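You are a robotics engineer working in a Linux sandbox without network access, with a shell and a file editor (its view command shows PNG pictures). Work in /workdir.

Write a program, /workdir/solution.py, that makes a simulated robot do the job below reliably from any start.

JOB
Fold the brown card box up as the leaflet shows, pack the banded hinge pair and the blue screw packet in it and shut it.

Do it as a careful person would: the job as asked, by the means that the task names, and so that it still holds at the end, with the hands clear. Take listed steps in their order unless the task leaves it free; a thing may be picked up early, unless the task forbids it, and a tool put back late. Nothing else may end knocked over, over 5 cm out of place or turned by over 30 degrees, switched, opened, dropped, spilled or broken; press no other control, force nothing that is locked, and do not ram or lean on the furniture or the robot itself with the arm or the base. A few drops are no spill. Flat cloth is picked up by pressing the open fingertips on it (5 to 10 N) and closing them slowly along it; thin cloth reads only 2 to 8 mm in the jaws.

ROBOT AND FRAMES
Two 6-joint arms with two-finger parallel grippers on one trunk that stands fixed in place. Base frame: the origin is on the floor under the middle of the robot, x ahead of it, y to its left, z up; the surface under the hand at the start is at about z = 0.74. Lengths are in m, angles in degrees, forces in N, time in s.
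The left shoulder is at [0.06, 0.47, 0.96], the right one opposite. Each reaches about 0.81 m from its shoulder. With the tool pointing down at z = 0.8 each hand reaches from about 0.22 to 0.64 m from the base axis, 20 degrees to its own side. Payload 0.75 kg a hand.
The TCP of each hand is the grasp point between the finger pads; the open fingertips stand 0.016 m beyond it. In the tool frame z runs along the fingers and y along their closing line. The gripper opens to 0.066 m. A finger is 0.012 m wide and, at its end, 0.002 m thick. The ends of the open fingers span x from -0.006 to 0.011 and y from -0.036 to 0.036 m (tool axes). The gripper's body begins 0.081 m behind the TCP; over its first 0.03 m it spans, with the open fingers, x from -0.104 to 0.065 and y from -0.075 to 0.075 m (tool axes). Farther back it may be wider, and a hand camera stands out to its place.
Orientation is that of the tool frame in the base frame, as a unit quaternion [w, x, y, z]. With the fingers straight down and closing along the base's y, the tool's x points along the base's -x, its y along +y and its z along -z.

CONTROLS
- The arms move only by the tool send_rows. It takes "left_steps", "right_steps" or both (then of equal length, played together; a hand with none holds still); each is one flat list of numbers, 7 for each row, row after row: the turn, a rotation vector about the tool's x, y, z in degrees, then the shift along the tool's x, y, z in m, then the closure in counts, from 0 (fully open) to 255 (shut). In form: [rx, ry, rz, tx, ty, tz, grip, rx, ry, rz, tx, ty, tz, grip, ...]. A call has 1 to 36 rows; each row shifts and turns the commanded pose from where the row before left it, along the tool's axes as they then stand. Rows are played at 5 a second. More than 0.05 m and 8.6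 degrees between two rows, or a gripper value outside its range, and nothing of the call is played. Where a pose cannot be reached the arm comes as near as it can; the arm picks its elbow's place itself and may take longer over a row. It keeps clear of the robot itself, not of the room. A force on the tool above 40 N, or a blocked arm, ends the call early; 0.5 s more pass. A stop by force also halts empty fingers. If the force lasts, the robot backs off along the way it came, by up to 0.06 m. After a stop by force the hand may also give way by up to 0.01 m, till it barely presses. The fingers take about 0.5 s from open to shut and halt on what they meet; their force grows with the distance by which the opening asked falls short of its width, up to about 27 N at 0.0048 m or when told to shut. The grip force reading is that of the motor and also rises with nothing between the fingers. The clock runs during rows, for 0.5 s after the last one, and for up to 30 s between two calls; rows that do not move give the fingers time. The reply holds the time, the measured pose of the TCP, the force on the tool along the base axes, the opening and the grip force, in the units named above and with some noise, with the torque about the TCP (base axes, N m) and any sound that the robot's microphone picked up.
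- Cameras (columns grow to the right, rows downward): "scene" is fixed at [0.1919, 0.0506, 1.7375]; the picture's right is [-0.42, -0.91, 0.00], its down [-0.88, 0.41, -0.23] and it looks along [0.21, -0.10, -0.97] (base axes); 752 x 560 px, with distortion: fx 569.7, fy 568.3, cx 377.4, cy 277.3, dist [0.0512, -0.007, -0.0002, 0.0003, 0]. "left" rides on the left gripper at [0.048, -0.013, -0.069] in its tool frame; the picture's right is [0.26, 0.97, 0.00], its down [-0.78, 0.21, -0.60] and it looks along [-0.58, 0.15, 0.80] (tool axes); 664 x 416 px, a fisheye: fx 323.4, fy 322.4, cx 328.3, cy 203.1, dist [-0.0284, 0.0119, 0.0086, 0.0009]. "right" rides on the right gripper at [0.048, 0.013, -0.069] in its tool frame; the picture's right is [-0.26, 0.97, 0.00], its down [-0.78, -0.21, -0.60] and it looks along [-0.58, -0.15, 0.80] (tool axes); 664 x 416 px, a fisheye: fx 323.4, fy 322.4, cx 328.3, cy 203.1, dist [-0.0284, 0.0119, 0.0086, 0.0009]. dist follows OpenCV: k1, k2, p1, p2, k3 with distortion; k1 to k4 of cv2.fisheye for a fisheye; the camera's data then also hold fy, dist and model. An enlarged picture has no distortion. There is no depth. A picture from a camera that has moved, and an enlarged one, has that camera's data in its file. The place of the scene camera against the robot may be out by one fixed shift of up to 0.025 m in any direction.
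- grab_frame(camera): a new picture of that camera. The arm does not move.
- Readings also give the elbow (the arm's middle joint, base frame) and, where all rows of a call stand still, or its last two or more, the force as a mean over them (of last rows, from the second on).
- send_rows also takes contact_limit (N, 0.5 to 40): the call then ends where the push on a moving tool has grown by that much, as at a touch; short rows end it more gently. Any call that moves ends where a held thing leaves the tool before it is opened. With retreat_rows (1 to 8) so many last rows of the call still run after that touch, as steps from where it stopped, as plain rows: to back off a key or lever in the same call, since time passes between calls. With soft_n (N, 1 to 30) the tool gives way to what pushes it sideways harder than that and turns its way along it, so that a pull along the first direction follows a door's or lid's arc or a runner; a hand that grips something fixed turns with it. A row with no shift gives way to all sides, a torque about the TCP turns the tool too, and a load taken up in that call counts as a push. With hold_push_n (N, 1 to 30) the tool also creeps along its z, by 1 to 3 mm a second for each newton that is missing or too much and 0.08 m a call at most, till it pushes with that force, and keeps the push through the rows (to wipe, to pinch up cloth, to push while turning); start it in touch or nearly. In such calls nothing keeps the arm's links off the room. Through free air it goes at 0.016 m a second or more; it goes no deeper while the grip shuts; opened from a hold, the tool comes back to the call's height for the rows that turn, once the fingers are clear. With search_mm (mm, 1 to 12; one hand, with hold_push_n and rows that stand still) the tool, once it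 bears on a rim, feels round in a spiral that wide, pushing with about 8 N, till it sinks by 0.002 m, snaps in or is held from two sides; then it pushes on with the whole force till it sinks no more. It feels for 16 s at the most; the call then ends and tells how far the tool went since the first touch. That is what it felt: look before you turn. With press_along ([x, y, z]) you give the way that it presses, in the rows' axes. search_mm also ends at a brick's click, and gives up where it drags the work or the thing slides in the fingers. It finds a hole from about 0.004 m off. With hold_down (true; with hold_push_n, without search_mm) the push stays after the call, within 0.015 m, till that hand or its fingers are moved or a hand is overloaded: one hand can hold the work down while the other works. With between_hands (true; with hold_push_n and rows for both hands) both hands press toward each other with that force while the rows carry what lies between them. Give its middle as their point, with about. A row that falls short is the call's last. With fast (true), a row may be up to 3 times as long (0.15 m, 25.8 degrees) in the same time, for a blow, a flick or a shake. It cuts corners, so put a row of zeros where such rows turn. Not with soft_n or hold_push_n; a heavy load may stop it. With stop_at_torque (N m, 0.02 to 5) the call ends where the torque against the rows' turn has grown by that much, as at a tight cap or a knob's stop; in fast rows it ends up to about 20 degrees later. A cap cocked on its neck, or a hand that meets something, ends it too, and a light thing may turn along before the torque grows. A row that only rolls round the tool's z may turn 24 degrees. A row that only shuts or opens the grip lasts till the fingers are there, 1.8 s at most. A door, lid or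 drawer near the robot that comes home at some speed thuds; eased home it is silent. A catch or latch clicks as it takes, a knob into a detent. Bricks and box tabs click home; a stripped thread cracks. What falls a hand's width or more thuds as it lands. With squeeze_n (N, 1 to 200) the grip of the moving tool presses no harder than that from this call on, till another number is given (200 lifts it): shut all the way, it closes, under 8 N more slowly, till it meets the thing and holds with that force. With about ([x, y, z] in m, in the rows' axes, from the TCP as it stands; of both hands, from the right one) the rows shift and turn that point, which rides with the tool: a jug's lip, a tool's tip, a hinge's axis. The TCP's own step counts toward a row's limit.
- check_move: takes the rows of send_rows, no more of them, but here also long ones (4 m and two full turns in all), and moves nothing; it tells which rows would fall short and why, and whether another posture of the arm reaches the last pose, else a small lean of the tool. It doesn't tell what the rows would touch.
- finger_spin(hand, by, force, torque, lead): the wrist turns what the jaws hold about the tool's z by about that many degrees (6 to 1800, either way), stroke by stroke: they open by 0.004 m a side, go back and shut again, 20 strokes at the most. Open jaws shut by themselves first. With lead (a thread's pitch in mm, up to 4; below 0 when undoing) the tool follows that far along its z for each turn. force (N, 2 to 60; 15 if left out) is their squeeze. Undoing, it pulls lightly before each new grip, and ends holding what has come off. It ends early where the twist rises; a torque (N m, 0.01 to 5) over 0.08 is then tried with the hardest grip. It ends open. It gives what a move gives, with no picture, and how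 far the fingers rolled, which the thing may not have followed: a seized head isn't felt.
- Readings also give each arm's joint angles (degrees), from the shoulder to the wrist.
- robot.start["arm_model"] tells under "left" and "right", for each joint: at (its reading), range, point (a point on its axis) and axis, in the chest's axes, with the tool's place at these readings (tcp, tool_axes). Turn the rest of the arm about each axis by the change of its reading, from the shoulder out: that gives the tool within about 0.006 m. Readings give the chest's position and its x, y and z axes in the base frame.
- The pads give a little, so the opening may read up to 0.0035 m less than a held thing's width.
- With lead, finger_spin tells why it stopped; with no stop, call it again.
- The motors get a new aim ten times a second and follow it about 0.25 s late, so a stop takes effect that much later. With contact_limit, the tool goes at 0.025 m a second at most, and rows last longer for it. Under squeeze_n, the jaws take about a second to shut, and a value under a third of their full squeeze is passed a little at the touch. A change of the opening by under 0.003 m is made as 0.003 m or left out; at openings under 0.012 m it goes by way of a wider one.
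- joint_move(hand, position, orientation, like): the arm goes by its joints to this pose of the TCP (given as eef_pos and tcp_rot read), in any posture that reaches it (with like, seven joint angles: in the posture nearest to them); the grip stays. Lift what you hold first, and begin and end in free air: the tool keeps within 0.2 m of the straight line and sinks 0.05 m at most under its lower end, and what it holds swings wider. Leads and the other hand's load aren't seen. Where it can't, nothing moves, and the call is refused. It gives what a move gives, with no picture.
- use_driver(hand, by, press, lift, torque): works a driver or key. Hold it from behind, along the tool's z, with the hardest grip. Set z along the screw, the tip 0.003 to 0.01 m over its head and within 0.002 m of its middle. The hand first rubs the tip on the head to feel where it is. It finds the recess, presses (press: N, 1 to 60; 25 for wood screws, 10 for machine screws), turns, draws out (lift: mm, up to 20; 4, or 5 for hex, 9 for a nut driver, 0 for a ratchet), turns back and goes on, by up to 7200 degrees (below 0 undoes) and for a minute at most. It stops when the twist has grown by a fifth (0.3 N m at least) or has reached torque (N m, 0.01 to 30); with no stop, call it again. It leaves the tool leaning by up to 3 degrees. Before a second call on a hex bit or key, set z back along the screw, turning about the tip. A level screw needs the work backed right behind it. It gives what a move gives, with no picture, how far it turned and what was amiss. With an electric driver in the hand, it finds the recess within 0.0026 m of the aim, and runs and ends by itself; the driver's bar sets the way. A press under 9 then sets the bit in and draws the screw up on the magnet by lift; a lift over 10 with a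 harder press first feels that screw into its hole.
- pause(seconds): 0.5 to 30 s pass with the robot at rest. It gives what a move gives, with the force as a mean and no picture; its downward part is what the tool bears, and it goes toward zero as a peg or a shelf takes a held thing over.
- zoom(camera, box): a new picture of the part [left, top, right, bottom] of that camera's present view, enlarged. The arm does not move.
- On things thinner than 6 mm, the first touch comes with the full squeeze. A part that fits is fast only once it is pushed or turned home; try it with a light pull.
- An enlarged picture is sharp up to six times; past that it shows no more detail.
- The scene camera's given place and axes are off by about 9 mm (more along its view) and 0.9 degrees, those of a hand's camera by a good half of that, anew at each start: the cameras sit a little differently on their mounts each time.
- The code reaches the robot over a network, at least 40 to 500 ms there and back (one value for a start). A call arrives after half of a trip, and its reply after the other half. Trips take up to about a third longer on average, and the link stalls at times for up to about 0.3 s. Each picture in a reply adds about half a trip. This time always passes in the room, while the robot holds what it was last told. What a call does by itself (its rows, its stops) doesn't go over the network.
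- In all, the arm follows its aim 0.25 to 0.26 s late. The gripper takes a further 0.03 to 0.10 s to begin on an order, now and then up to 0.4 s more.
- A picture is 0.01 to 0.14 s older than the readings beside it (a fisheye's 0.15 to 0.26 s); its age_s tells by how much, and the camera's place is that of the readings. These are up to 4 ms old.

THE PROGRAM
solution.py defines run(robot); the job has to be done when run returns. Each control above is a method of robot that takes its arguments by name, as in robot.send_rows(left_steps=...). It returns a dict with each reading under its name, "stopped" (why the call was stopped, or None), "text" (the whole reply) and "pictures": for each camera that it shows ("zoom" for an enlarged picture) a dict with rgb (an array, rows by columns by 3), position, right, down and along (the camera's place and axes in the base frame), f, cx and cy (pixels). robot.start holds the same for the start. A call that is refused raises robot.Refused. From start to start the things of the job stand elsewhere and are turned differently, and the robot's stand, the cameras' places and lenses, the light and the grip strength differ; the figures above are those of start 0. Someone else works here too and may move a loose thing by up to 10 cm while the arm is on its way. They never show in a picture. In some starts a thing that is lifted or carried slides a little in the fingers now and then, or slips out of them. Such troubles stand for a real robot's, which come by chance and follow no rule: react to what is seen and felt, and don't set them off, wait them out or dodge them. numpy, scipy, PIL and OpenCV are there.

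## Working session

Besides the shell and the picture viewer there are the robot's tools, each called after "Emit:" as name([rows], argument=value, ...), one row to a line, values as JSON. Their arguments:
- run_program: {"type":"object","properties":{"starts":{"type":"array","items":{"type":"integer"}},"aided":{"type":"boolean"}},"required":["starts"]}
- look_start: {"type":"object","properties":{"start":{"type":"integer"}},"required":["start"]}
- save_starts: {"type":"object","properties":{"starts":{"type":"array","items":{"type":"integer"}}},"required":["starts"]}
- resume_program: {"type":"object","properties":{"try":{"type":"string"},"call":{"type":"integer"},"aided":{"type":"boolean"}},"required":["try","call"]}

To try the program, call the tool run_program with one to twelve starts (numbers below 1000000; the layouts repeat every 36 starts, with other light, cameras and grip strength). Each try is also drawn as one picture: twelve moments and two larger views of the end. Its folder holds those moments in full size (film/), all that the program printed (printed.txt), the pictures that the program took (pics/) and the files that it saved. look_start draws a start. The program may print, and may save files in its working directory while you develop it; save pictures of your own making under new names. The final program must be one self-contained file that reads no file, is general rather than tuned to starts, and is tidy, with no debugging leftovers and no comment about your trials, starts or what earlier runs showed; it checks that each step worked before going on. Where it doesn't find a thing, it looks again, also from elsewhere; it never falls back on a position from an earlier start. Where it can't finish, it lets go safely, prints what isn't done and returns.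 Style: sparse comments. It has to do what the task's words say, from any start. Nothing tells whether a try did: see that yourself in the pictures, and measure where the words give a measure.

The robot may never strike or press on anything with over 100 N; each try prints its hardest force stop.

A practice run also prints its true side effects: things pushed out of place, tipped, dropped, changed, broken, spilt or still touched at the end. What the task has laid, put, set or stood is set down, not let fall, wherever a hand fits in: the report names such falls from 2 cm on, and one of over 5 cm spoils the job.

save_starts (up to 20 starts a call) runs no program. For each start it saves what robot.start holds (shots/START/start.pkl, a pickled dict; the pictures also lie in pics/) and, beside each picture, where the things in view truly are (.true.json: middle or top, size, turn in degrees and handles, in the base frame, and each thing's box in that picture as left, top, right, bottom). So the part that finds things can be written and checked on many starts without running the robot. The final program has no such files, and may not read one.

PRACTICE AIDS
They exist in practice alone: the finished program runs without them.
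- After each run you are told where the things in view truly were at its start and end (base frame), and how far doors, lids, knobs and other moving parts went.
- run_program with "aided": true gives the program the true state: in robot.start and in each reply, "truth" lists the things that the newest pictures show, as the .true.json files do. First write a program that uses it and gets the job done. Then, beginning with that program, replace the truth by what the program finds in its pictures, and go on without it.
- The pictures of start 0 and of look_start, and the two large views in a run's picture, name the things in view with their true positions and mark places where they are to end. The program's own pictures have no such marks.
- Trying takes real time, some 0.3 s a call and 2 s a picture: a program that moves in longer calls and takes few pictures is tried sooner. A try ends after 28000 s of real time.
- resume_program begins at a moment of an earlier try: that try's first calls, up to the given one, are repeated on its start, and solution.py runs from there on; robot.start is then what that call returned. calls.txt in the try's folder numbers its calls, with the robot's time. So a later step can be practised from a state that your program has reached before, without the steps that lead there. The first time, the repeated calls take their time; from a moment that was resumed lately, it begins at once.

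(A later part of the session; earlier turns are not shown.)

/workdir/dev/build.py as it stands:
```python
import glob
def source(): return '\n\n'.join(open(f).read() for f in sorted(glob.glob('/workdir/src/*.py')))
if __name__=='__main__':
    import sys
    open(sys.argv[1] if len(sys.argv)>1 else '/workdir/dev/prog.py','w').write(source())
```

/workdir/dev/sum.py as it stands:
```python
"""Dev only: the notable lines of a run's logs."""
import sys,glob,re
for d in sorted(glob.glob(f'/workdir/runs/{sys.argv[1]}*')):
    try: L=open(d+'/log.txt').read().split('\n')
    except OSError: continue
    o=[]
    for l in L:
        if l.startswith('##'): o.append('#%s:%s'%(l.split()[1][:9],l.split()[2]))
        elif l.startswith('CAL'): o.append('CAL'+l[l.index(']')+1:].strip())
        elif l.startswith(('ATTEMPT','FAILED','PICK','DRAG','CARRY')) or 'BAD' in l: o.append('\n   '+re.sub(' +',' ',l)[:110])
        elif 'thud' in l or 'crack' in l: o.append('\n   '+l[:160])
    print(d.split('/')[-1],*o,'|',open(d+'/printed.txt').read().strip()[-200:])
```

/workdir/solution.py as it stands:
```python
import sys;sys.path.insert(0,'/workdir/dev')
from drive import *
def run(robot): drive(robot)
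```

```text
truly, at the end (base frame, m): brown card box middle [0.338, 0.095, 0.741], turned 1.0 degrees; brown card box inside top [0.338, 0.096, 0.743], turned 1.0 degrees; steel rod middle [0.437, -0.218, 0.809], turned -90.0 degrees; brass finial middle [0.374, -0.218, 0.769], turned -90.0 degrees; brown card box wall top middle [0.339, 0.026, 0.792], turned to 77.0 degrees (shut 90.0, open 0.0); black coil spring middle [0.437, -0.278, 0.791], turned -90.0 degrees; brass tension collar middle [0.374, -0.278, 0.755], turned -90.0 degrees; brown card box front wall middle [0.339, 0.023, 0.767], turned to 89.6 degrees (shut 90.0, open 0.0); brown card box inner wall middle [0.339, 0.03, 0.768], turned to 102.0 degrees (shut 90.0, open 0.0); brown card box left front ear middle [0.282, 0.025, 0.767], turned to 89.6 degrees (shut 90.0, open 0.0); lugged wing middle [0.505, -0.254, 0.805], turned 90.0 degrees; parts board middle [0.439, -0.248, 0.765], turned -90.0 degrees; brown card box lid flap middle [0.339, 0.035, 0.764], turned to 84.6 degrees (shut 90.0, open 0.0); brown card box lid middle [0.338, 0.102, 0.788], turned to 95.1 degrees (shut 90.0, open 0.0); brown card box left side middle [0.251, 0.093, 0.767], turned to 89.7 degrees (shut 90.0, open 0.0); brown card box left lid wing middle [0.259, 0.098, 0.769], turned to 99.5 degrees (shut 90.0, open 0.0)
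truly, parts that move: brown card box left side turns from 90 (shut) to 0 (open) degrees: -0 at the start, -0 to 150.8 on the way, 89.7 at the end; brown card box left front ear turns from 90 (shut) to 0 (open) degrees: -0 at the start, -46.1 to 149.4 on the way, 89.6 at the end; brown card box front wall turns from 90 (shut) to 0 (open) degrees: -0 at the start, -0.3 to 90.6 on the way, 89.6 at the end; brown card box left back ear turns from 90 (shut) to 0 (open) degrees: 0 at the start, -46.1 to 144.1 on the way, 89.4 at the end; brown card box wall top turns from 90 (shut) to 0 (open) degrees: -0 at the start, -0 to 81.3 on the way, 77 at the end; brown card box back wall turns from 90 (shut) to 0 (open) degrees: -0 at the start, -0.9 to 90.6 on the way, 87.7 at the end; brown card box left lid wing turns from 90 (shut) to 0 (open) degrees: 0 at the start, 0 to 166.6 on the way, 99.5 at the end; brown card box lid turns from 90 (shut) to 0 (open) degrees: -0 at the start, -0.6 to 95.1 on the way, 95.1 at the end
DONE shut t1875

start 260: the program ran to its end; ended at 1854 s after 727 calls; force stops 0; side effects: none; picture: runs/065_start260/film.png
truly, at the start (base frame, m): brown card box middle [0.319, 0.019, 0.741], turned -8.0 degrees; banded hinge pair middle [0.394, -0.216, 0.749], turned -168.0 degrees; brown card box inside top [0.319, 0.021, 0.743], turned -8.0 degrees; blue screw packet middle [0.519, -0.211, 0.751], turned -133.0 degrees; steel rod middle [0.387, -0.368, 0.809], turned -90.0 degrees; brass finial middle [0.324, -0.368, 0.769], turned -90.0 degrees; lugged wing middle [0.455, -0.404, 0.805], turned 90.0 degrees; black coil spring middle [0.387, -0.428, 0.791], turned -90.0 degrees; brown card box back wall middle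 [0.332, 0.115, 0.741], turned to -0.0 degrees (shut 90.0, open 0.0); brown card box left side middle [0.208, 0.034, 0.741], turned to -0.0 degrees (shut 90.0, open 0.0); brown card box left back ear middle [0.221, 0.13, 0.741], turned to 0.0 degrees (shut 90.0, open 0.0); brown card box inner wall middle [0.298, -0.132, 0.741], turned to -0.0 degrees (shut 90.0, open 0.0); brown card box wall top middle [0.302, -0.105, 0.741], turned to -0.0 degrees (shut 90.0, open 0.0); parts board middle [0.389, -0.398, 0.765], turned -90.0 degrees; brown card box front wall middle [0.305, -0.077, 0.741], turned to -0.0 degrees (shut 90.0, open 0.0); brass tension collar middle [0.324, -0.428, 0.755], turned -90.0 degrees
truly, at the end (base frame, m): brown card box middle [0.337, 0.094, 0.741], turned 0.0 degrees; brown card box inside top [0.337, 0.096, 0.743], turned 0.0 degrees; brown card box wall top middle [0.338, 0.025, 0.792], turned to 82.0 degrees (shut 90.0, open 0.0); brown card box left front ear middle [0.28, 0.025, 0.767], turned to 89.6 degrees (shut 90.0, open 0.0); brown card box front wall middle [0.338, 0.022, 0.767], turned to 89.5 degrees (shut 90.0, open 0.0); brown card box inner wall middle [0.338, 0.029, 0.768], turned to 97.1 degrees (shut 90.0, open 0.0); brown card box lid flap middle [0.338, 0.034, 0.766], turned to 85.2 degrees (shut 90.0, open 0.0); steel rod middle [0.387, -0.368, 0.809], turned -90.0 degrees; brown card box lid middle [0.337, 0.101, 0.789], turned to 94.6 degrees (shut 90.0, open 0.0); brass finial middle [0.324, -0.368, 0.769], turned -90.0 degrees; brown card box left side middle [0.251, 0.093, 0.767], turned to 89.6 degrees (shut 90.0, open 0.0); brown card box left lid wing middle [0.256, 0.098, 0.77], turned to 93.1 degrees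 (shut 90.0, open 0.0); brown card box right lid wing middle [0.417, 0.099, 0.77], turned to 95.6 degrees (shut 90.0, open 0.0); brown card box right side middle [0.424, 0.095, 0.767], turned to 89.8 degrees (shut 90.0, open 0.0); brown card box back wall middle [0.337, 0.166, 0.767], turned to 87.6 degrees (shut 90.0, open 0.0); brown card box left back ear middle [0.278, 0.162, 0.767], turned to 89.6 degrees (shut 90.0, open 0.0)
truly, parts that move: brown card box back wall turns from 90 (shut) to 0 (open) degrees: -0 at the start, -1.2 to 90.5 on the way, 87.6 at the end; brown card box left side turns from 90 (shut) to 0 (open) degrees: -0 at the start, -0 to 146.5 on the way, 89.6 at the end; brown card box left back ear turns from 90 (shut) to 0 (open) degrees: 0 at the start, -27.9 to 151.9 on the way, 89.6 at the end; brown card box inner wall turns from 90 (shut) to 0 (open) degrees: -0 at the start, -0 to 109.3 on the way, 97.1 at the end; brown card box wall top turns from 90 (shut) to 0 (open) degrees: -0 at the start, -0 to 97.6 on the way, 82 at the end; brown card box front wall turns from 90 (shut) to 0 (open) degrees: -0 at the start, -0.3 to 90.5 on the way, 89.5 at the end; brown card box lid flap turns from 90 (shut) to 0 (open) degrees: 0 at the start, 0 to 118.8 on the way, 85.2 at the end; brown card box left lid wing turns from 90 (shut) to 0 (open) degrees: 0 at the start, 0 to 156.5 on the way, 93.1 at the end
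DONE shut t1854

start 262: the program ran to its end; ended at 1998 s after 747 calls; force stops 0; side effects: none; picture: runs/065_start262/film.png
truly, at the start (base frame, m): brown card box middle [0.377, 0.126, 0.741], turned 35.0 degrees; banded hinge pair middle [0.355, -0.169, 0.749], turned -168.0 degrees; brown card box inside top [0.376, 0.127, 0.743], turned 35.0 degrees; blue screw packet middle [0.567, -0.101, 0.751], turned -95.0 degrees; steel rod middle [0.387, -0.772, 0.809], turned -90.0 degrees; black coil spring middle [0.387, -0.712, 0.791], turned -90.0 degrees; lugged wing middle [0.455, -0.736, 0.805], turned -90.0 degrees; parts board middle [0.389, -0.742, 0.765], turned -90.0 degrees; twin barrel middle [0.324, -0.52, 0.78], turned -90.0 degrees; brown card box back wall middle [0.322, 0.206, 0.741], turned to -0.0 degrees (shut 90.0, open 0.0); brown card box left back ear middle [0.231, 0.142, 0.741], turned to 0.0 degrees (shut 90.0, open 0.0); brown card box left side middle [0.285, 0.063, 0.741], turned to 0.0 degrees (shut 90.0, open 0.0); brown card box lid middle [0.27, 0.281, 0.741], turned to -0.0 degrees (shut 90.0, open 0.0); brown card box left lid wing middle [0.186, 0.226, 0.741], turned to 0.0 degrees (shut 90.0, open 0.0); brown card box right back ear middle [0.414, 0.268, 0.741], turned to 0.0 degrees (shut 90.0, open 0.0); brown card box right side middle [0.469, 0.189, 0.741], turned to -0.0 degrees (shut 90.0, open 0.0)
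truly, at the end (base frame, m): brown card box middle [0.335, 0.092, 0.741], turned 0.0 degrees; steel rod middle [0.387, -0.268, 0.809], turned -90.0 degrees; brass finial middle [0.324, -0.268, 0.769], turned -90.0 degrees; brown card box wall top middle [0.335, 0.023, 0.792], turned to 81.4 degrees (shut 90.0, open 0.0); black coil spring middle [0.387, -0.328, 0.791], turned -90.0 degrees; lugged wing middle [0.455, -0.304, 0.805], turned 90.0 degrees; brown card box front wall middle [0.335, 0.02, 0.767], turned to 89.5 degrees (shut 90.0, open 0.0); brown card box inner wall middle [0.335, 0.027, 0.768], turned to 97.7 degrees (shut 90.0, open 0.0); parts board middle [0.389, -0.298, 0.765], turned -90.0 degrees; brass tension collar middle [0.324, -0.328, 0.755], turned -90.0 degrees; brown card box lid middle [0.335, 0.099, 0.79], turned to 93.7 degrees (shut 90.0, open 0.0); brown card box left lid wing middle [0.255, 0.096, 0.771], turned to 95.8 degrees (shut 90.0, open 0.0); brown card box left side middle [0.249, 0.092, 0.767], turned to 89.4 degrees (shut 90.0, open 0.0); brown card box right lid wing middle [0.415, 0.096, 0.771], turned to 96.0 degrees (shut 90.0, open 0.0); brown card box right side middle [0.422, 0.092, 0.767], turned to 89.8 degrees (shut 90.0, open 0.0); brown card box back wall middle [0.335, 0.165, 0.767], turned to 87.6 degrees (shut 90.0, open 0.0)
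truly, parts that move: brown card box back wall turns from 90 (shut) to 0 (open) degrees: -0 at the start, -1 to 90.5 on the way, 87.6 at the end; brown card box left back ear turns from 90 (shut) to 0 (open) degrees: 0 at the start, -25.6 to 147.1 on the way, 89.5 at the end; brown card box left side turns from 90 (shut) to 0 (open) degrees: 0 at the start, 0 to 145 on the way, 89.4 at the end; brown card box lid turns from 90 (shut) to 0 (open) degrees: -0 at the start, -0.4 to 93.7 on the way, 93.7 at the end; brown card box left lid wing turns from 90 (shut) to 0 (open) degrees: 0 at the start, 0 to 161.3 on the way, 95.8 at the end; brown card box right back ear turns from 90 (shut) to 0 (open) degrees: 0 at the start, -47.5 to 153.7 on the way, 89.4 at the end; brown card box right side turns from 90 (shut) to 0 (open) degrees: -0 at the start, -0 to 151.6 on the way, 89.8 at the end; brown card box right lid wing turns from 90 (shut) to 0 (open) degrees: 0 at the start, 0 to 161.5 on the way, 96 at the end
DONE shut t1997

start 264: the program ran to its end; ended at 1807 s after 681 calls; force stops 0; side effects: none; picture: runs/065_start264/film.png
truly, at the start (base frame, m): brown card box middle [0.415, 0.127, 0.741], turned -16.0 degrees; banded hinge pair middle [0.39, -0.151, 0.749], turned -18.0 degrees; brown card box inside top [0.416, 0.128, 0.743], turned -16.0 degrees; blue screw packet middle [0.606, 0.037, 0.751], turned -93.0 degrees; brown card box left back ear middle [0.335, 0.25, 0.741], turned to 0.0 degrees (shut 90.0, open 0.0); brown card box back wall middle [0.442, 0.22, 0.741], turned to -0.0 degrees (shut 90.0, open 0.0); brown card box left lid wing middle [0.372, 0.339, 0.741], turned to 0.0 degrees (shut 90.0,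 open 0.0); brown card box left side middle [0.308, 0.158, 0.741], turned to -0.0 degrees (shut 90.0, open 0.0); brown card box lid middle [0.468, 0.308, 0.741], turned to -0.0 degrees (shut 90.0, open 0.0); brown card box right back ear middle [0.549, 0.188, 0.741], turned to 0.0 degrees (shut 90.0, open 0.0); brown card box right lid wing middle [0.566, 0.282, 0.741], turned to 0.0 degrees (shut 90.0, open 0.0); brown card box lid flap middle [0.492, 0.391, 0.741], turned to 0.0 degrees (shut 90.0, open 0.0); brown card box left front ear middle [0.281, 0.064, 0.741], turned to -0.0 degrees (shut 90.0, open 0.0); brown card box right side middle [0.522, 0.096, 0.741], turned to -0.0 degrees (shut 90.0, open 0.0); brown card box front wall middle [0.388, 0.034, 0.741], turned to -0.0 degrees (shut 90.0, open 0.0); brown card box wall top middle [0.38, 0.007, 0.741], turned to -0.0 degrees (shut 90.0, open 0.0)
truly, at the end (base frame, m): brown card box middle [0.344, 0.094, 0.741], turned 0.0 degrees; brown card box wall top middle [0.344, 0.025, 0.792], turned to 79.2 degrees (shut 90.0, open 0.0); brass finial middle [0.374, -0.268, 0.769], turned -90.0 degrees; steel rod middle [0.437, -0.268, 0.809], turned -90.0 degrees; brown card box front wall middle [0.344, 0.022, 0.767], turned to 89.5 degrees (shut 90.0, open 0.0); brown card box inner wall middle [0.344, 0.029, 0.768], turned to 99.9 degrees (shut 90.0, open 0.0); black coil spring middle [0.437, -0.328, 0.791], turned -90.0 degrees; brown card box lid middle [0.344, 0.101, 0.789], turned to 94.4 degrees (shut 90.0, open 0.0); brown card box left side middle [0.257, 0.093, 0.767], turned to 89.6 degrees (shut 90.0, open 0.0); brown card box left lid wing middle [0.264, 0.098, 0.77], turned to 98.0 degrees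 (shut 90.0, open 0.0); parts board middle [0.439, -0.298, 0.765], turned -90.0 degrees; lugged wing middle [0.505, -0.304, 0.805], turned 90.0 degrees; brown card box right lid wing middle [0.423, 0.099, 0.77], turned to 97.5 degrees (shut 90.0, open 0.0); brown card box right side middle [0.43, 0.094, 0.767], turned to 89.6 degrees (shut 90.0, open 0.0); brown card box back wall middle [0.343, 0.167, 0.767], turned to 87.6 degrees (shut 90.0, open 0.0); brown card box left back ear middle [0.285, 0.162, 0.767], turned to 89.4 degrees (shut 90.0, open 0.0)
truly, parts that move: brown card box left back ear turns from 90 (shut) to 0 (open) degrees: 0 at the start, -39.4 to 150.6 on the way, 89.4 at the end; brown card box back wall turns from 90 (shut) to 0 (open) degrees: -0 at the start, -1.2 to 90.6 on the way, 87.6 at the end; brown card box left lid wing turns from 90 (shut) to 0 (open) degrees: 0 at the start, 0 to 164.1 on the way, 98 at the end; brown card box left side turns from 90 (shut) to 0 (open) degrees: -0 at the start, -0 to 149.4 on the way, 89.6 at the end; brown card box lid turns from 90 (shut) to 0 (open) degrees: -0 at the start, -0.5 to 94.4 on the way, 94.4 at the end; brown card box right back ear turns from 90 (shut) to 0 (open) degrees: 0 at the start, -52.4 to 157.1 on the way, 89.4 at the end; brown card box right lid wing turns from 90 (shut) to 0 (open) degrees: 0 at the start, 0 to 163.2 on the way, 97.5 at the end; brown card box lid flap turns from 90 (shut) to 0 (open) degrees: 0 at the start, 0 to 120.6 on the way, 85.3 at the end
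DONE shut t1807
```

```bash
cd /workdir && python dev/sum.py 065 | cut -c1-260
```

```text
065_start252 #get_ready:0 CAL[-6.3  0.4  0.8] #clear_way:44 #raise_sid:54 #fold_ears:226 
   LOOK 240 t651 [-7. -0.5 -2.1] BAD agree 0.53 #fold_fron:297 #crease_li:379 #raise_lid:594 #pack:620 
   CARRY (0, 0, 0) to [343.8 32.1 2.3] clear -28 from 35 
   PICK moved [0. 1.5] off [ 0.2 -1.3] w43 
   CARRY (0, 0, 0) to [342.2 81.3 2.2] clear -28 from 27 
   PICK moved [0. 0.] off [-0.9 2. ] w40 #shut:668 | DONE shut t1892
065_start253 #get_ready:0 CAL[-3.3 -1.9  0.2] #clear_way:45 #raise_sid:55 #fold_ears:179 #fold_fron:249 #crease_li:337 
   LOOK 450 t1191 [ 0. 0.9 -0.4] nw98+12 BAD agree 0.75 #raise_lid:511 #pack:537 
   CARRY (0, 0, 0) to [342.2 31.8 4.4] clear -28 from 35 
   PICK moved [ 1.5 -1.5] off [2.7 2.9] w43 
   CARRY (0, -12, 0) to [ 588 -180 75] clear 34 from 34 
   PICK moved [0. 1.5] off [5. 3.1] w40 
   CARRY (0, 0, -12) to [337.3 77.5 5.3] clear -28 from 39 
   ATTEMPT the screw packet is not in the grip 
   CARRY (0, 0, 0) to [337.4 77.5 5.3] clear -28 from 21 
   PICK moved [-1.5 0. ] off [3. 0.2] w40 #shut:619 | DONE shut t1644
065_start254 #get_ready:0 CAL[-0.7  0.7  0. ] #clear_way:46 #raise_sid:56 #fold_ears:214 #fold_fron:281 #crease_li:362 
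   LOOK 475 t1339 [-0. 0.8 -0.1] nw99+14 BAD agree 0.94 #raise_lid:537 #pack:563 
   CARRY (0, 0, 0) to [343.6 32.5 -3.4] clear -28 from 35 
   PICK moved [-1.5 1.5] off [1.3 1.3] w43 
   CARRY (0, 0, 0) to [346.1 83.5 -3.1] clear -28 from 35 
   PICK moved [-1.5 1.5] off [ 2.6 -1.1] w40 #shut:611 | DONE shut t1764
065_start256 #get_ready:0 CAL[-1.  -2.  -0.6] #clear_way:43 #raise_sid:53 #fold_ears:233 #fold_fron:300 
   LOOK 343 t944 [1.3 1.2 0.7] fw50-1 iw12+9 BAD agree 0.93 #crease_li:426 #raise_lid:629 #pack:655 
   CARRY (0, 0, -4) to [333.3 29.5 -3. ] clear -28 from 21 
   PICK moved [0. 0.] off [1.5 1. ] w44 
   CARRY (0, 0, 0) to [336.3 80.3 -3.3] clear -28 from 35 
   PICK moved [0. 1.5] off [ 1.3 -1.9] w40 #shut:703 | DONE shut t1874
065_start257 #get_ready:0 CAL[   5.8   -2.8 -360.4] #clear_way:46 #raise_sid:56 #fold_ears:256 #fold_fron:322 #crease_li:406 #raise_lid:581 #pack:618 
   CARRY (180, 0, 0) to [337.1 32.5 0.5] clear -28 from 35 
   PICK moved [0. 0.] off [2.1 0.9] w43 
   CARRY (0, 30, 0) to [ 580 -150 150] clear 14 from 23 
   PICK moved [-1.5 0. ] off [3. 6.4] w40 
   ATTEMPT stopped in row 6 (right hand): the held thing left the tool; the commanded pose is now the measured on 
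   CARRY (180, 0, -12) to [335.7 81.8 1.1] clear -28 from 22 
   PICK moved [ 0. -1.5] off [1.6 5.8] w42 #shut:684 | DONE shut t1869
065_start258 #get_ready:0 CAL[ 3.1 -2.3 -0.4] #clear_way:44 #raise_sid:54 #fold_ears:196 #fold_fron:262 
   LOOK 305 t861 [0.1 0.4 0.2] fw51+0 iw6+12 BAD agree 0.95 #crease_li:388 #raise_lid:574 #pack:600 
   CARRY (0, 0, 0) to [338.9 35.7 5. ] clear -28 from 35 
   PICK moved [-1.5 1.5] off [3. 3.] w43 
   CARRY (180, 0, 0) to [338.2 86. 2.6] clear -28 from 21 
   PICK moved [ 0. -3.] off [-1.8 0.4] w40 #shut:648 | DONE shut t1751
065_start259 #get_ready:0 CAL[ 2.7 -4.7 -1. ] #clear_way:43 
   CARRY (0, 0, 0) to [348 -90 15] clear 35 from 35 
   PICK moved [0. 0.] off [-1.4 1.1] w43 #raise_sid:69 #fold_ears:189 #fold_fron:257 #crease_li:340 #raise_lid:504 #pack:541 
   CARRY (0, 0, 0) to [341.3 29.3 -0.1] clear -28 from 26 
   PICK moved [0. 0.] off [-1.7 3.8] w43 
   CARRY (0, -30, 0) to [ 548 -102 -30] clear 23 from 24 
   PICK moved [0. 0.] off [-3.1 -2.9] w40 
   CARRY (0, 0, -8) to [340.6 79. 0. ] clear -28 from 24 
   PICK moved [-3. 1.5] off [6. 5.] w42 #shut:607 | DONE shut t1875
065_start260 #get_ready:0 CAL[-3.7  0.3  0. ] #clear_way:44 #raise_sid:54 #fold_ears:234 #fold_fron:300 #crease_li:426 #raise_lid:603 #pack:629 
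   CARRY (0, 0, 0) to [340.2 31.5 6.2] clear -28 from 35 
   PICK moved [ 0. -1.5] off [ 1.5 -1.1] w43 
   ATTEMPT stopped in row 10 (right hand): the held thing left the tool; the commanded pose is now the measured o 
   CARRY (0, 0, 0) to [340. 31.6 6.2] clear -28 from 35 
   PICK moved [0. 0.] off [ 1.9 -1.6] w43 
   CARRY (0, 0, 0) to [334. 81.5 6.5] clear -28 from 25 
   PICK moved [0. 0.] off [-0.1 -1.7] w40 #shut:705 
   LOOK 727 t1854 [ 1.7 -0.1 -0.3] bw88+2 lid95-8 BAD agree 0.90 | DONE shut t1854
065_start262 #get_ready:0 CAL[ 3.3  0.5 -0.6] #clear_way:44 #raise_sid:54 #fold_ears:241 #fold_fron:308 #crease_li:431 
   LOOK 482 t1324 [-0. 0.5 1. ] flap62+20 BAD agree 0.96 #raise_lid:616 #pack:642 
   CARRY (0, 0, -8) to [338.8 34.7 -0.9] clear -28 from -4 
   ATTEMPT the hinge pair is not in the grip 
   CARRY (0, 0, 0) to [338.9 35.6 -0.8] clear -28 from 35 
   PICK moved [ 1.5 -1.5] off [4.6 0.6] w43 
   CARRY (180, -18, -4) to [ 548 -102 105] clear 34 from 34 
   PICK moved [-6. -4.5] off [-0.6 1.3] w41 
   CARRY (0, 0, -12) to [340.2 88.7 -1.2] clear -28 from 39 
   PICK moved [-6. 1.5] off [ 5.9 -1.4] w43 #shut:725 | DONE shut t1997
065_start263 #get_ready:0 CAL[2.7 4.  0.4] #clear_way:47 
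   CARRY (0, 6, 0) to [ 364 -114 90] clear 19 from 35 
   PICK moved [-1.5 0. ] off [-0.2 -0.8] w43 #raise_sid:73 #fold_ears:213 #fold_fron:279 #crease_li:363 #raise_lid:537 #pack:563 
   CARRY (0, 0, 0) to [367.6 13.5 -0.8] clear -28 from 3 
   PICK moved [-1.5 0. ] off [-1. -2.8] w43 
   DRAG to [508 -72 92] tool z [ 0.4 0.3 -0.9] clear -4 3 right 
   CARRY (0, 0, -8) to [368.3 64.4 -1.2] clear -28 from -1 
   PICK moved [-1.5 1.5] off [ 0.9 -1.4] w42 #shut:625 | DONE shut t1699
065_start264 #get_ready:0 CAL[-2.8 -3.  -0.6] #clear_way:92 #raise_sid:102 #fold_ears:245 #fold_fron:311 #crease_li:396 
   LOOK 447 t1223 [-0.3 1.5 0.7] flap64+19 BAD agree 0.96 #raise_lid:571 #pack:597 
   CARRY (180, 0, 0) to [340.5 31.7 -3.4] clear -28 from 27 
   PICK moved [ 0. -1.5] off [ 0.2 -1.5] w43 
   DRAG to [500 -60 86] tool z [ 0.3 -0.5 -0.8] clear 35 11 left 
   CARRY (0, 0, -4) to [343.5 80.1 -3.7] clear -28 from 24 
   PICK moved [0. 1.5] off [ 1.9 -1.4] w40 #shut:659 
   LOOK 681 t1807 [1.1 2. 0.3] bw88+1 lid94+10 BAD agree 0.99 | DONE shut t1807
065_start279 #get_ready:0 CAL[4.8 0.5 0.3] #clear_way:47 
   CARRY (180, 0, 0) to [284 -84 180] clear 14 from 35 
   PICK moved [ 0. -1.5] off [0.1 2.1] w43 #raise_sid:73 #fold_ears:264 #fold_fron:330 #crease_li:415 #raise_lid:629 #pack:655 
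   CARRY (0, 0, -4) to [345.4 35.4 1.6] clear -28 from 20 
   PICK moved [ 0. -1.5] off [-3.3 0.5] w44 
   CARRY (0, -6, -4) to [516 -72 105] clear 28 from 28 
   PICK moved [1.5 0. ] off [-1.4 0.2] w41 
   CARRY (0, 0, -8) to [343.1 85.5 2.2] clear -27 from 29 
   PICK moved [1.5 0. ] off [-1.9 2. ] w42 #shut:721 | DONE shut t2132
```

View /workdir/runs/065_start262/film.png

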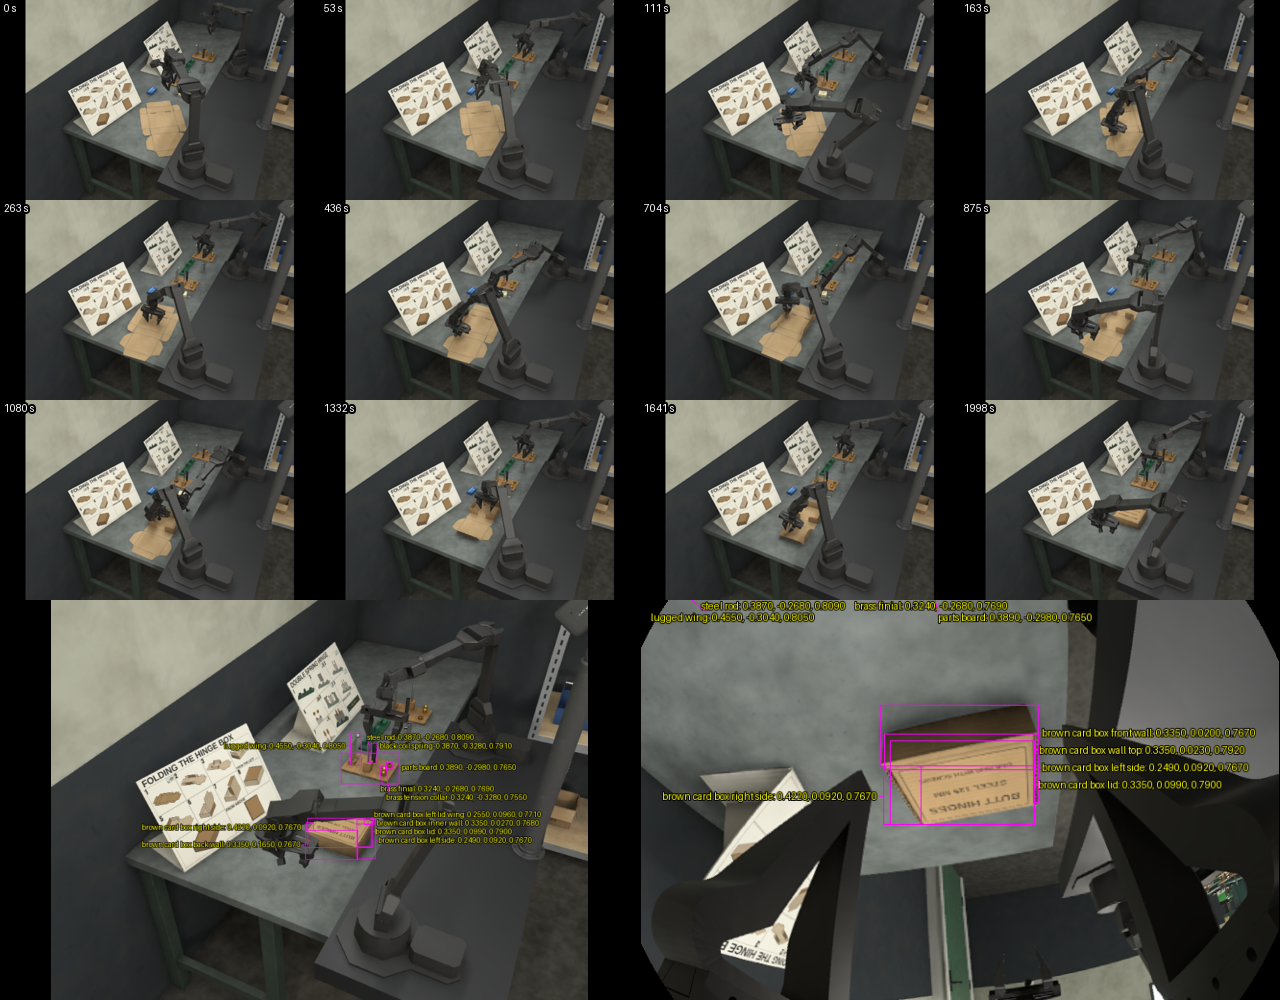

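```bash
cd /workdir && python dev/build.py solution.py && cp solution.py /tmp/sol065.py && rm -rf /tmp/src065 && cp -r src /tmp/src065 && wc solution.py && ls pics | head -40 && grep -rl "leaf" dev/*.py | head; ls dev/*.png /tmp/*.png 2>/dev/null | head -40
```

```text
 1615 10049 80430 solution.py
dev/lay.py
dev/t8.py
/tmp/a.png
/tmp/b.png
/tmp/lay.png
/tmp/m0.png
/tmp/m1.png
/tmp/m2.png
/tmp/m3.png
/tmp/m4.png
/tmp/rect.png
/tmp/s12.png
/tmp/s3.png
/tmp/s8.png
```

```bash
cd /workdir && sed -n 1,330p solution.py
```

```text
"""Folds the card box, packs the hinge pair and the screw packet, and shuts it. Lengths are in mm, angles in degrees."""
import re
from collections import namedtuple
from itertools import cycle, product

import cv2
import numpy as np
from scipy import ndimage, optimize
from scipy.spatial.transform import Rotation

X, Y, Z = np.eye(3)
TABLE = 740.0
HANDS = ('left', 'right')


class Failed(Exception):
    """A step of the job cannot be done."""


class Upset(Failed):
    """A move was stopped or did not find what it expected; it may be tried again."""


def sin(a):
    return np.sin(np.radians(a))


def cos(a):
    return np.cos(np.radians(a))


def atan(y, x):
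    return np.degrees(np.arctan2(y, x))


def wrap(a, period=360):
    return (a + period / 2) % period - period / 2


def vec(*v):
    return np.array(v, float)


def norm(v):
    return float(np.linalg.norm(v))


def turn(v):
    return cv2.Rodrigues(np.radians(np.asarray(v, float)))[0]


def turn_vector(R):
    return np.degrees(Rotation.from_matrix(R).as_rotvec())


def rx(a):
    return turn(X * a)


def ry(a):
    return turn(Y * a)


def rz(a):
    return turn(Z * a)


# ---------------------------------------------------------------- arms

UPPER_ARM, ELBOW_SKEW, FOREARM, HAND_LENGTH = 305.9, 11.23, 300.0, 199.7
FLANGE = ry(90)
TIP = vec(2.5, 0, 16)
OPEN = 66.0
STIFFNESS = 1000 * vec(4.5, 7, 3.8, 1.3, 2.5, 0.25)
LOWEST, HIGHEST = vec(-170, -100, 5, -170, -100, -170), vec(170, 69, 174, 170, 122, 170)

# The hand as balls in the tool frame: x, y, z, radius.
HAND_BALLS = vec((2, 0, 0, 16), (2, 0, -30, 28), (2, 0, -62, 38), (2, 52, -89, 30), (2, -52, -89, 30), (0, 0, -105, 38),
                 (0, 0, -150, 36), (-78, 0, -112, 33), (-45, 0, -120, 25), (54, 0, -76, 27))

Way = namedtuple('Way', 'tip R gap force', defaults=(None, np.zeros(3)))


def shifted(way, by):
    return way._replace(tip=way.tip + by)


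def relaxed(way):
    return way._replace(force=np.zeros(3))


def tool(azimuth, tilt, roll=0):
    """Fingers leaning from straight down toward the azimuth; at roll 0 the closing line is level."""
    return rz(azimuth) @ ry(180 - tilt) @ rz(roll)


class Arm:
    """Kinematics of one arm, and the command that brings its soft joints to a wanted pose."""

    def __init__(self, name, reading):
        self.name = name
        self.side = -1 if name == 'left' else 1
        self.shoulder = vec(60, -470 * self.side, 960)
        self.offset, self.mount_error = np.zeros(6), np.zeros(6)
        self.way = Way(None, None, OPEN)
        self.restart(reading)
        (p, R), (eye, axes) = self.forward(self.q), picture_pose(reading['pictures'][name])
        self.mount = R.T @ (eye - p), R.T @ axes

    def chain(self, q):
        s = self.side
        A = rz(s * q[0])
        elbow = self.shoulder + A @ ry(q[1] + ELBOW_SKEW)[:, 2] * UPPER_ARM
        B = A @ ry(q[1] + q[2] - 90)
        wrist = elbow + B[:, 0] * FOREARM
        C = B @ rx(s * q[3])
        D = C @ ry(q[4])
        R = D @ rx(s * q[5]) @ FLANGE
        axes = np.array([s * Z, A[:, 1], A[:, 1], s * B[:, 0], C[:, 1], s * D[:, 0]])
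        return wrist + R[:, 2] * HAND_LENGTH, R, axes, np.array([self.shoulder] * 2 + [elbow] + [wrist] * 3)

    def forward(self, q):
        return self.chain(q)[:2]

    def inverse(self, p, R, like):
        s = self.side
        w = p - R[:, 2] * HAND_LENGTH - self.shoulder
        d = norm(w)
        if d >= UPPER_ARM + FOREARM:
            return None
        azimuth = atan(w[1], w[0])
        a = np.degrees(np.arccos((UPPER_ARM ** 2 + d * d - FOREARM ** 2) / (2 * UPPER_ARM * d)))
        b = np.degrees(np.arccos((UPPER_ARM ** 2 + FOREARM ** 2 - d * d) / (2 * UPPER_ARM * FOREARM)))
        q2, q3 = atan(np.hypot(w[0], w[1]), w[2]) - a - ELBOW_SKEW, 180 - b + ELBOW_SKEW
        M = (rz(azimuth) @ ry(q2 + q3 - 90)).T @ R @ FLANGE.T
        q4, q5, q6 = atan(M[1, 0], -M[2, 0]), np.degrees(np.arccos(np.clip(M[0, 0], -1, 1))), atan(M[0, 1], M[0, 2])
        both = [vec(s * azimuth, q2, q3, s * q4, q5, s * q6),
                vec(s * azimuth, q2, q3, s * wrap(q4 + 180), -q5, s * wrap(q6 + 180))]
        return both[0] if like is None else min(both, key=lambda q: np.abs(q - like).sum())

    def joints(self, reading):
        """The tool's pose is read more finely than the joints, but does not tell how a straight wrist is rolled."""
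        w, x, y, z = reading[self.name + '_tcp_rot']
        rough = np.delete(np.array(reading[self.name + '_joint angles'], float), 2)
        q = self.inverse(1000 * np.array(reading[self.name + '_eef_pos']), Rotation.from_quat([x, y, z, w]).as_matrix(), rough)
        return rough if q is None or abs(rough[4]) < 4 else q

    def tip_at(self, q):
        p, R = self.forward(q + self.offset)
        return p + R @ TIP, R

    def seat(self, error=None):
        """The camera in the tool frame."""
        error = self.mount_error if error is None else error
        return self.mount[0] + error[:3], self.mount[1] @ turn(error[3:6])

    def camera(self, q, errors=None):
        p, R = self.forward(q + (self.offset if errors is None else errors[:6]))
        eye, axes = self.seat(None if errors is None else errors[6:12])
        return p + R @ eye, R @ axes

    def gaze(self, target, R, distance):
        """The way from which the hand's camera sees the target between its open fingertips."""
        eye = self.seat()[0] - TIP
        return Way(target - R @ eye * (1 - distance / norm(eye)), R, OPEN)

    def balls(self, q):
        p, R, _, points = self.chain(q + self.offset)
        links = np.vstack([np.linspace(points[3], points[2], 7), np.linspace(points[2], points[0], 6)[1:]])
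        return np.vstack([np.c_[p + HAND_BALLS[:, :3] @ R.T, HAND_BALLS[:, 3]], np.c_[links, np.full(len(links), 48)]])

    def within(self, q, margin=4):
        return q is not None and bool(np.all((q > LOWEST + margin) & (q < HIGHEST - margin)))

    def joints_for(self, tip, R, like=None):
        q = self.inverse(tip - R @ TIP, R, like)
        return None if q is None else q - self.offset

    def reaches(self, tip, R):
        q = self.joints_for(tip, R)
        return self.within(q) and norm(self.chain(q)[3][3] - self.shoulder) < 590

    def leaning(self, tips, least=0, most=48, skew=0):
        """The most upright tool that reaches these points and the air above them with a bent wrist, or None."""
        def serves(R):
            return all(self.reaches(tip + up * Z, R) and self.joints_for(tip, R)[4] > 9 for tip in tips for up in (0, 90))

        out = np.mean(tips, 0) - self.shoulder
        return next(filter(serves, (tool(atan(out[1], out[0]) + skew, tilt) for tilt in range(least, most + 1, 3))), None)

    def sag(self, q):
        """The joints' give under gravity, and the half width of their friction band."""
        p, _, _, points = self.chain(q)
        out = rz(self.side * q[0])[:, 0] / 1000
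        a, b, c = np.diff(np.array([points[0], points[2], points[3], p]) @ out)
        load = a + 0.893 * b + 0.281 * c
        return -vec(0, 3.07 * load, 1.116 * (b + 0.253 * c), 0, 1.07 * c, 0), vec(0.13, 0.33 + 1.81 * load, 0.43, 0.135, 0.176, 0.14)

    def restart(self, reading):
        self.q = self.joints(reading)
        self.drag, self.travel = vec(0, 0.225, 0.338, 0, 0.353, 0), np.zeros(6)
        give, band = self.sag(self.q)
        self.command = self.forward(self.q + give + band * self.drag)
        self.way = Way(*self.tip_at(self.q), self.way.gap)

    def settle(self, reading):
        """In free air: correct the kept command by what the reading shows."""
        q = self.joints(reading)
        aim = self.inverse(*self.command, q)
        if aim is not None:
            give, band = self.sag(q)
            self.drag = np.where(np.abs(self.travel) > 1, self.drag, np.clip((aim - q - give) / band, -1, 1))
            self.command = self.forward(q + give + band * self.drag)
        self.q = q
        self.way = Way(*self.tip_at(q), self.way.gap)

    def solve(self, way, like=None):
        q = self.joints_for(way.tip, way.R, like)
        if q is None:
            raise Upset(f'the {self.name} hand cannot reach its work')
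        return q

    def row(self, way):
        q = self.solve(way, self.q)
        p, R, axes, points = self.chain(q)
        push = np.cross(axes, p + R @ TIP - points) @ way.force / STIFFNESS
        step = q - self.q
        self.drag = np.clip(self.drag + (step + np.clip(0.2 * push, -0.15, 0.15)) / 0.08, -1, 1)
        self.travel = step + np.where(step * self.travel < 0, 0, self.travel)
        self.q, self.way = q, way
        give, band = self.sag(q)
        (p0, R0), (p1, R1) = self.command, self.forward(q + give + band * self.drag + push)
        r, t = turn_vector(R0.T @ R1), R0.T @ (p1 - p0)
        over = max(norm(r) / 8.4, norm(t) / 49, 1)
        self.command = p0 + R0 @ t / over, R0 @ turn(r / over)
        return [*(r / over), *(t / over / 1000), np.clip(255 * (1 - way.gap / OPEN), 0, 255)]

    def line(self, ways, speed=25, spin=6, rows=1):
        """Ways cut into rows; a gap of 0 shuts the fingers at once."""
        path, a, q = [], self.way, self.q
        for b in ways:
            b = b._replace(gap=a.gap) if b.gap is None else b
            r = turn_vector(a.R.T @ b.R)
            ramp = a.gap > 0 and b.gap > 0
            before, q = q, self.solve(b, q)
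            n = max(rows, int(np.ceil(max(norm(b.tip - a.tip) / speed, norm(r) / spin, np.abs(q - before).max() / 9))))
            for t in np.arange(1, n + 1) / n:
                path.append(Way(a.tip + (b.tip - a.tip) * t, a.R @ turn(r * t),
                                a.gap + (b.gap - a.gap) * t if ramp else b.gap, a.force + (b.force - a.force) * t))
            a = b
        return path

    def swing(self, way):
        """A move by the joints."""
        q = self.solve(way)
        n = 2 + int(max(norm(way.tip - self.way.tip) / 30, np.abs(q - self.q).max() / 5, norm(turn_vector(way.R @ self.way.R.T)) / 5))
        gap = self.way.gap if way.gap is None else way.gap
        return [Way(*self.tip_at(self.q + (q - self.q) * t), gap) for t in np.arange(1, n + 1) / n]


class Rig:
    """Both arms, played together."""

    def __init__(self, robot):
        self.robot, self.reading = robot, robot.start
        self.arms = {h: Arm(h, robot.start) for h in HANDS}
        self.heard = ''

    def play(self, paths, carrying=False, **options):
        """Plays the rows. Card that springs out of a pinch is no reason to stop."""
        n = max(len(p) for p in paths.values()) + 1
        for h, p in paths.items():
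            for way in p:
                self.arms[h].solve(way)
            p = p + p[-1:] * (n - len(p))
            paths[h] = [b._replace(gap=a.gap) for a, b in zip([self.arms[h].way] + p, p)]
        i = 0
        while i < n:
            steps = {h + '_steps': [float(x) for way in p[i:i + 36] for x in self.arms[h].row(way)] for h, p in paths.items()}
            self.note(self.robot.send_rows(**steps, **options))
            why = self.reading['stopped']
            if not why and 'out of reach' not in self.reading['text']:
                i += 36
                continue
            pressing = {h: [arm.way] * n for h, arm in self.arms.items() if arm.way.force.any()}
            for h in HANDS if why else paths:
                self.arms[h].restart(self.reading)
            if carrying or 'left the tool' not in (why or ''):
                raise Upset(why or 'a hand fell short')
            paths = {**pressing, **paths}
            i = min(i + int(re.search(r'row (\d+)', why)[1]), n - 1)

    def note(self, reading):
        self.reading = reading
        self.heard += reading['text'] + '\n'

    def move(self, hand, *ways, speed=25, spin=6, rows=1, **options):
        self.play({hand: self.arms[hand].line(ways, speed, spin, rows)}, **options)

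    def swing(self, rest=0, **goals):
        """Moves by the joints; an arm that falls short goes on from where it is."""
        for last in (False, False, True):
            try:
                self.play({h: self.arms[h].swing(way) + [way] * rest for h, way in goals.items()})
                break
            except Upset:
                if last or self.reading['stopped']:
                    raise
        for h in goals:
            self.settle(h)

    def settle(self, hand):
        self.arms[hand].settle(self.reading)

    def wait(self, seconds):
        self.note(self.robot.pause(seconds=seconds))

    def gap(self, hand):
        return 1000 * self.reading[hand + '_grip_width']

    def tip(self, hand):
        return self.arms[hand].tip_at(self.arms[hand].joints(self.reading))

    def miss(self, hand):
        return self.tip(hand)[0] - self.arms[hand].way.tip


# ---------------------------------------------------------------- the blank

CARD = 3.0
```

```bash
cd /workdir && ls runs | head -12; find runs -name '*zoom*.png' | head -12; ls runs/001*/ runs/001*/pics | head -40
```

```text
003_start1
004_start1
005_start25
006_start25
007_start25
007_start8
008_start25
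009_start25
010_start25
011_start14
011_start25
011_start3
runs/065_start260/pics/528_zoom.png
runs/065_start260/pics/619_zoom.png
runs/065_start260/pics/199_zoom.png
runs/065_start260/pics/485_zoom.png
runs/065_start260/pics/103_zoom.png
runs/065_start260/pics/443_zoom.png
runs/065_start260/pics/784_zoom.png
runs/065_start260/pics/271_zoom.png
runs/065_start260/pics/361_zoom.png
runs/065_start260/pics/554_zoom.png
runs/065_start260/pics/004_zoom.png
runs/065_start260/pics/592_zoom.pngls: cannot access 'runs/001*/': No such file or directory
ls: cannot access 'runs/001*/pics': No such file or directory
```

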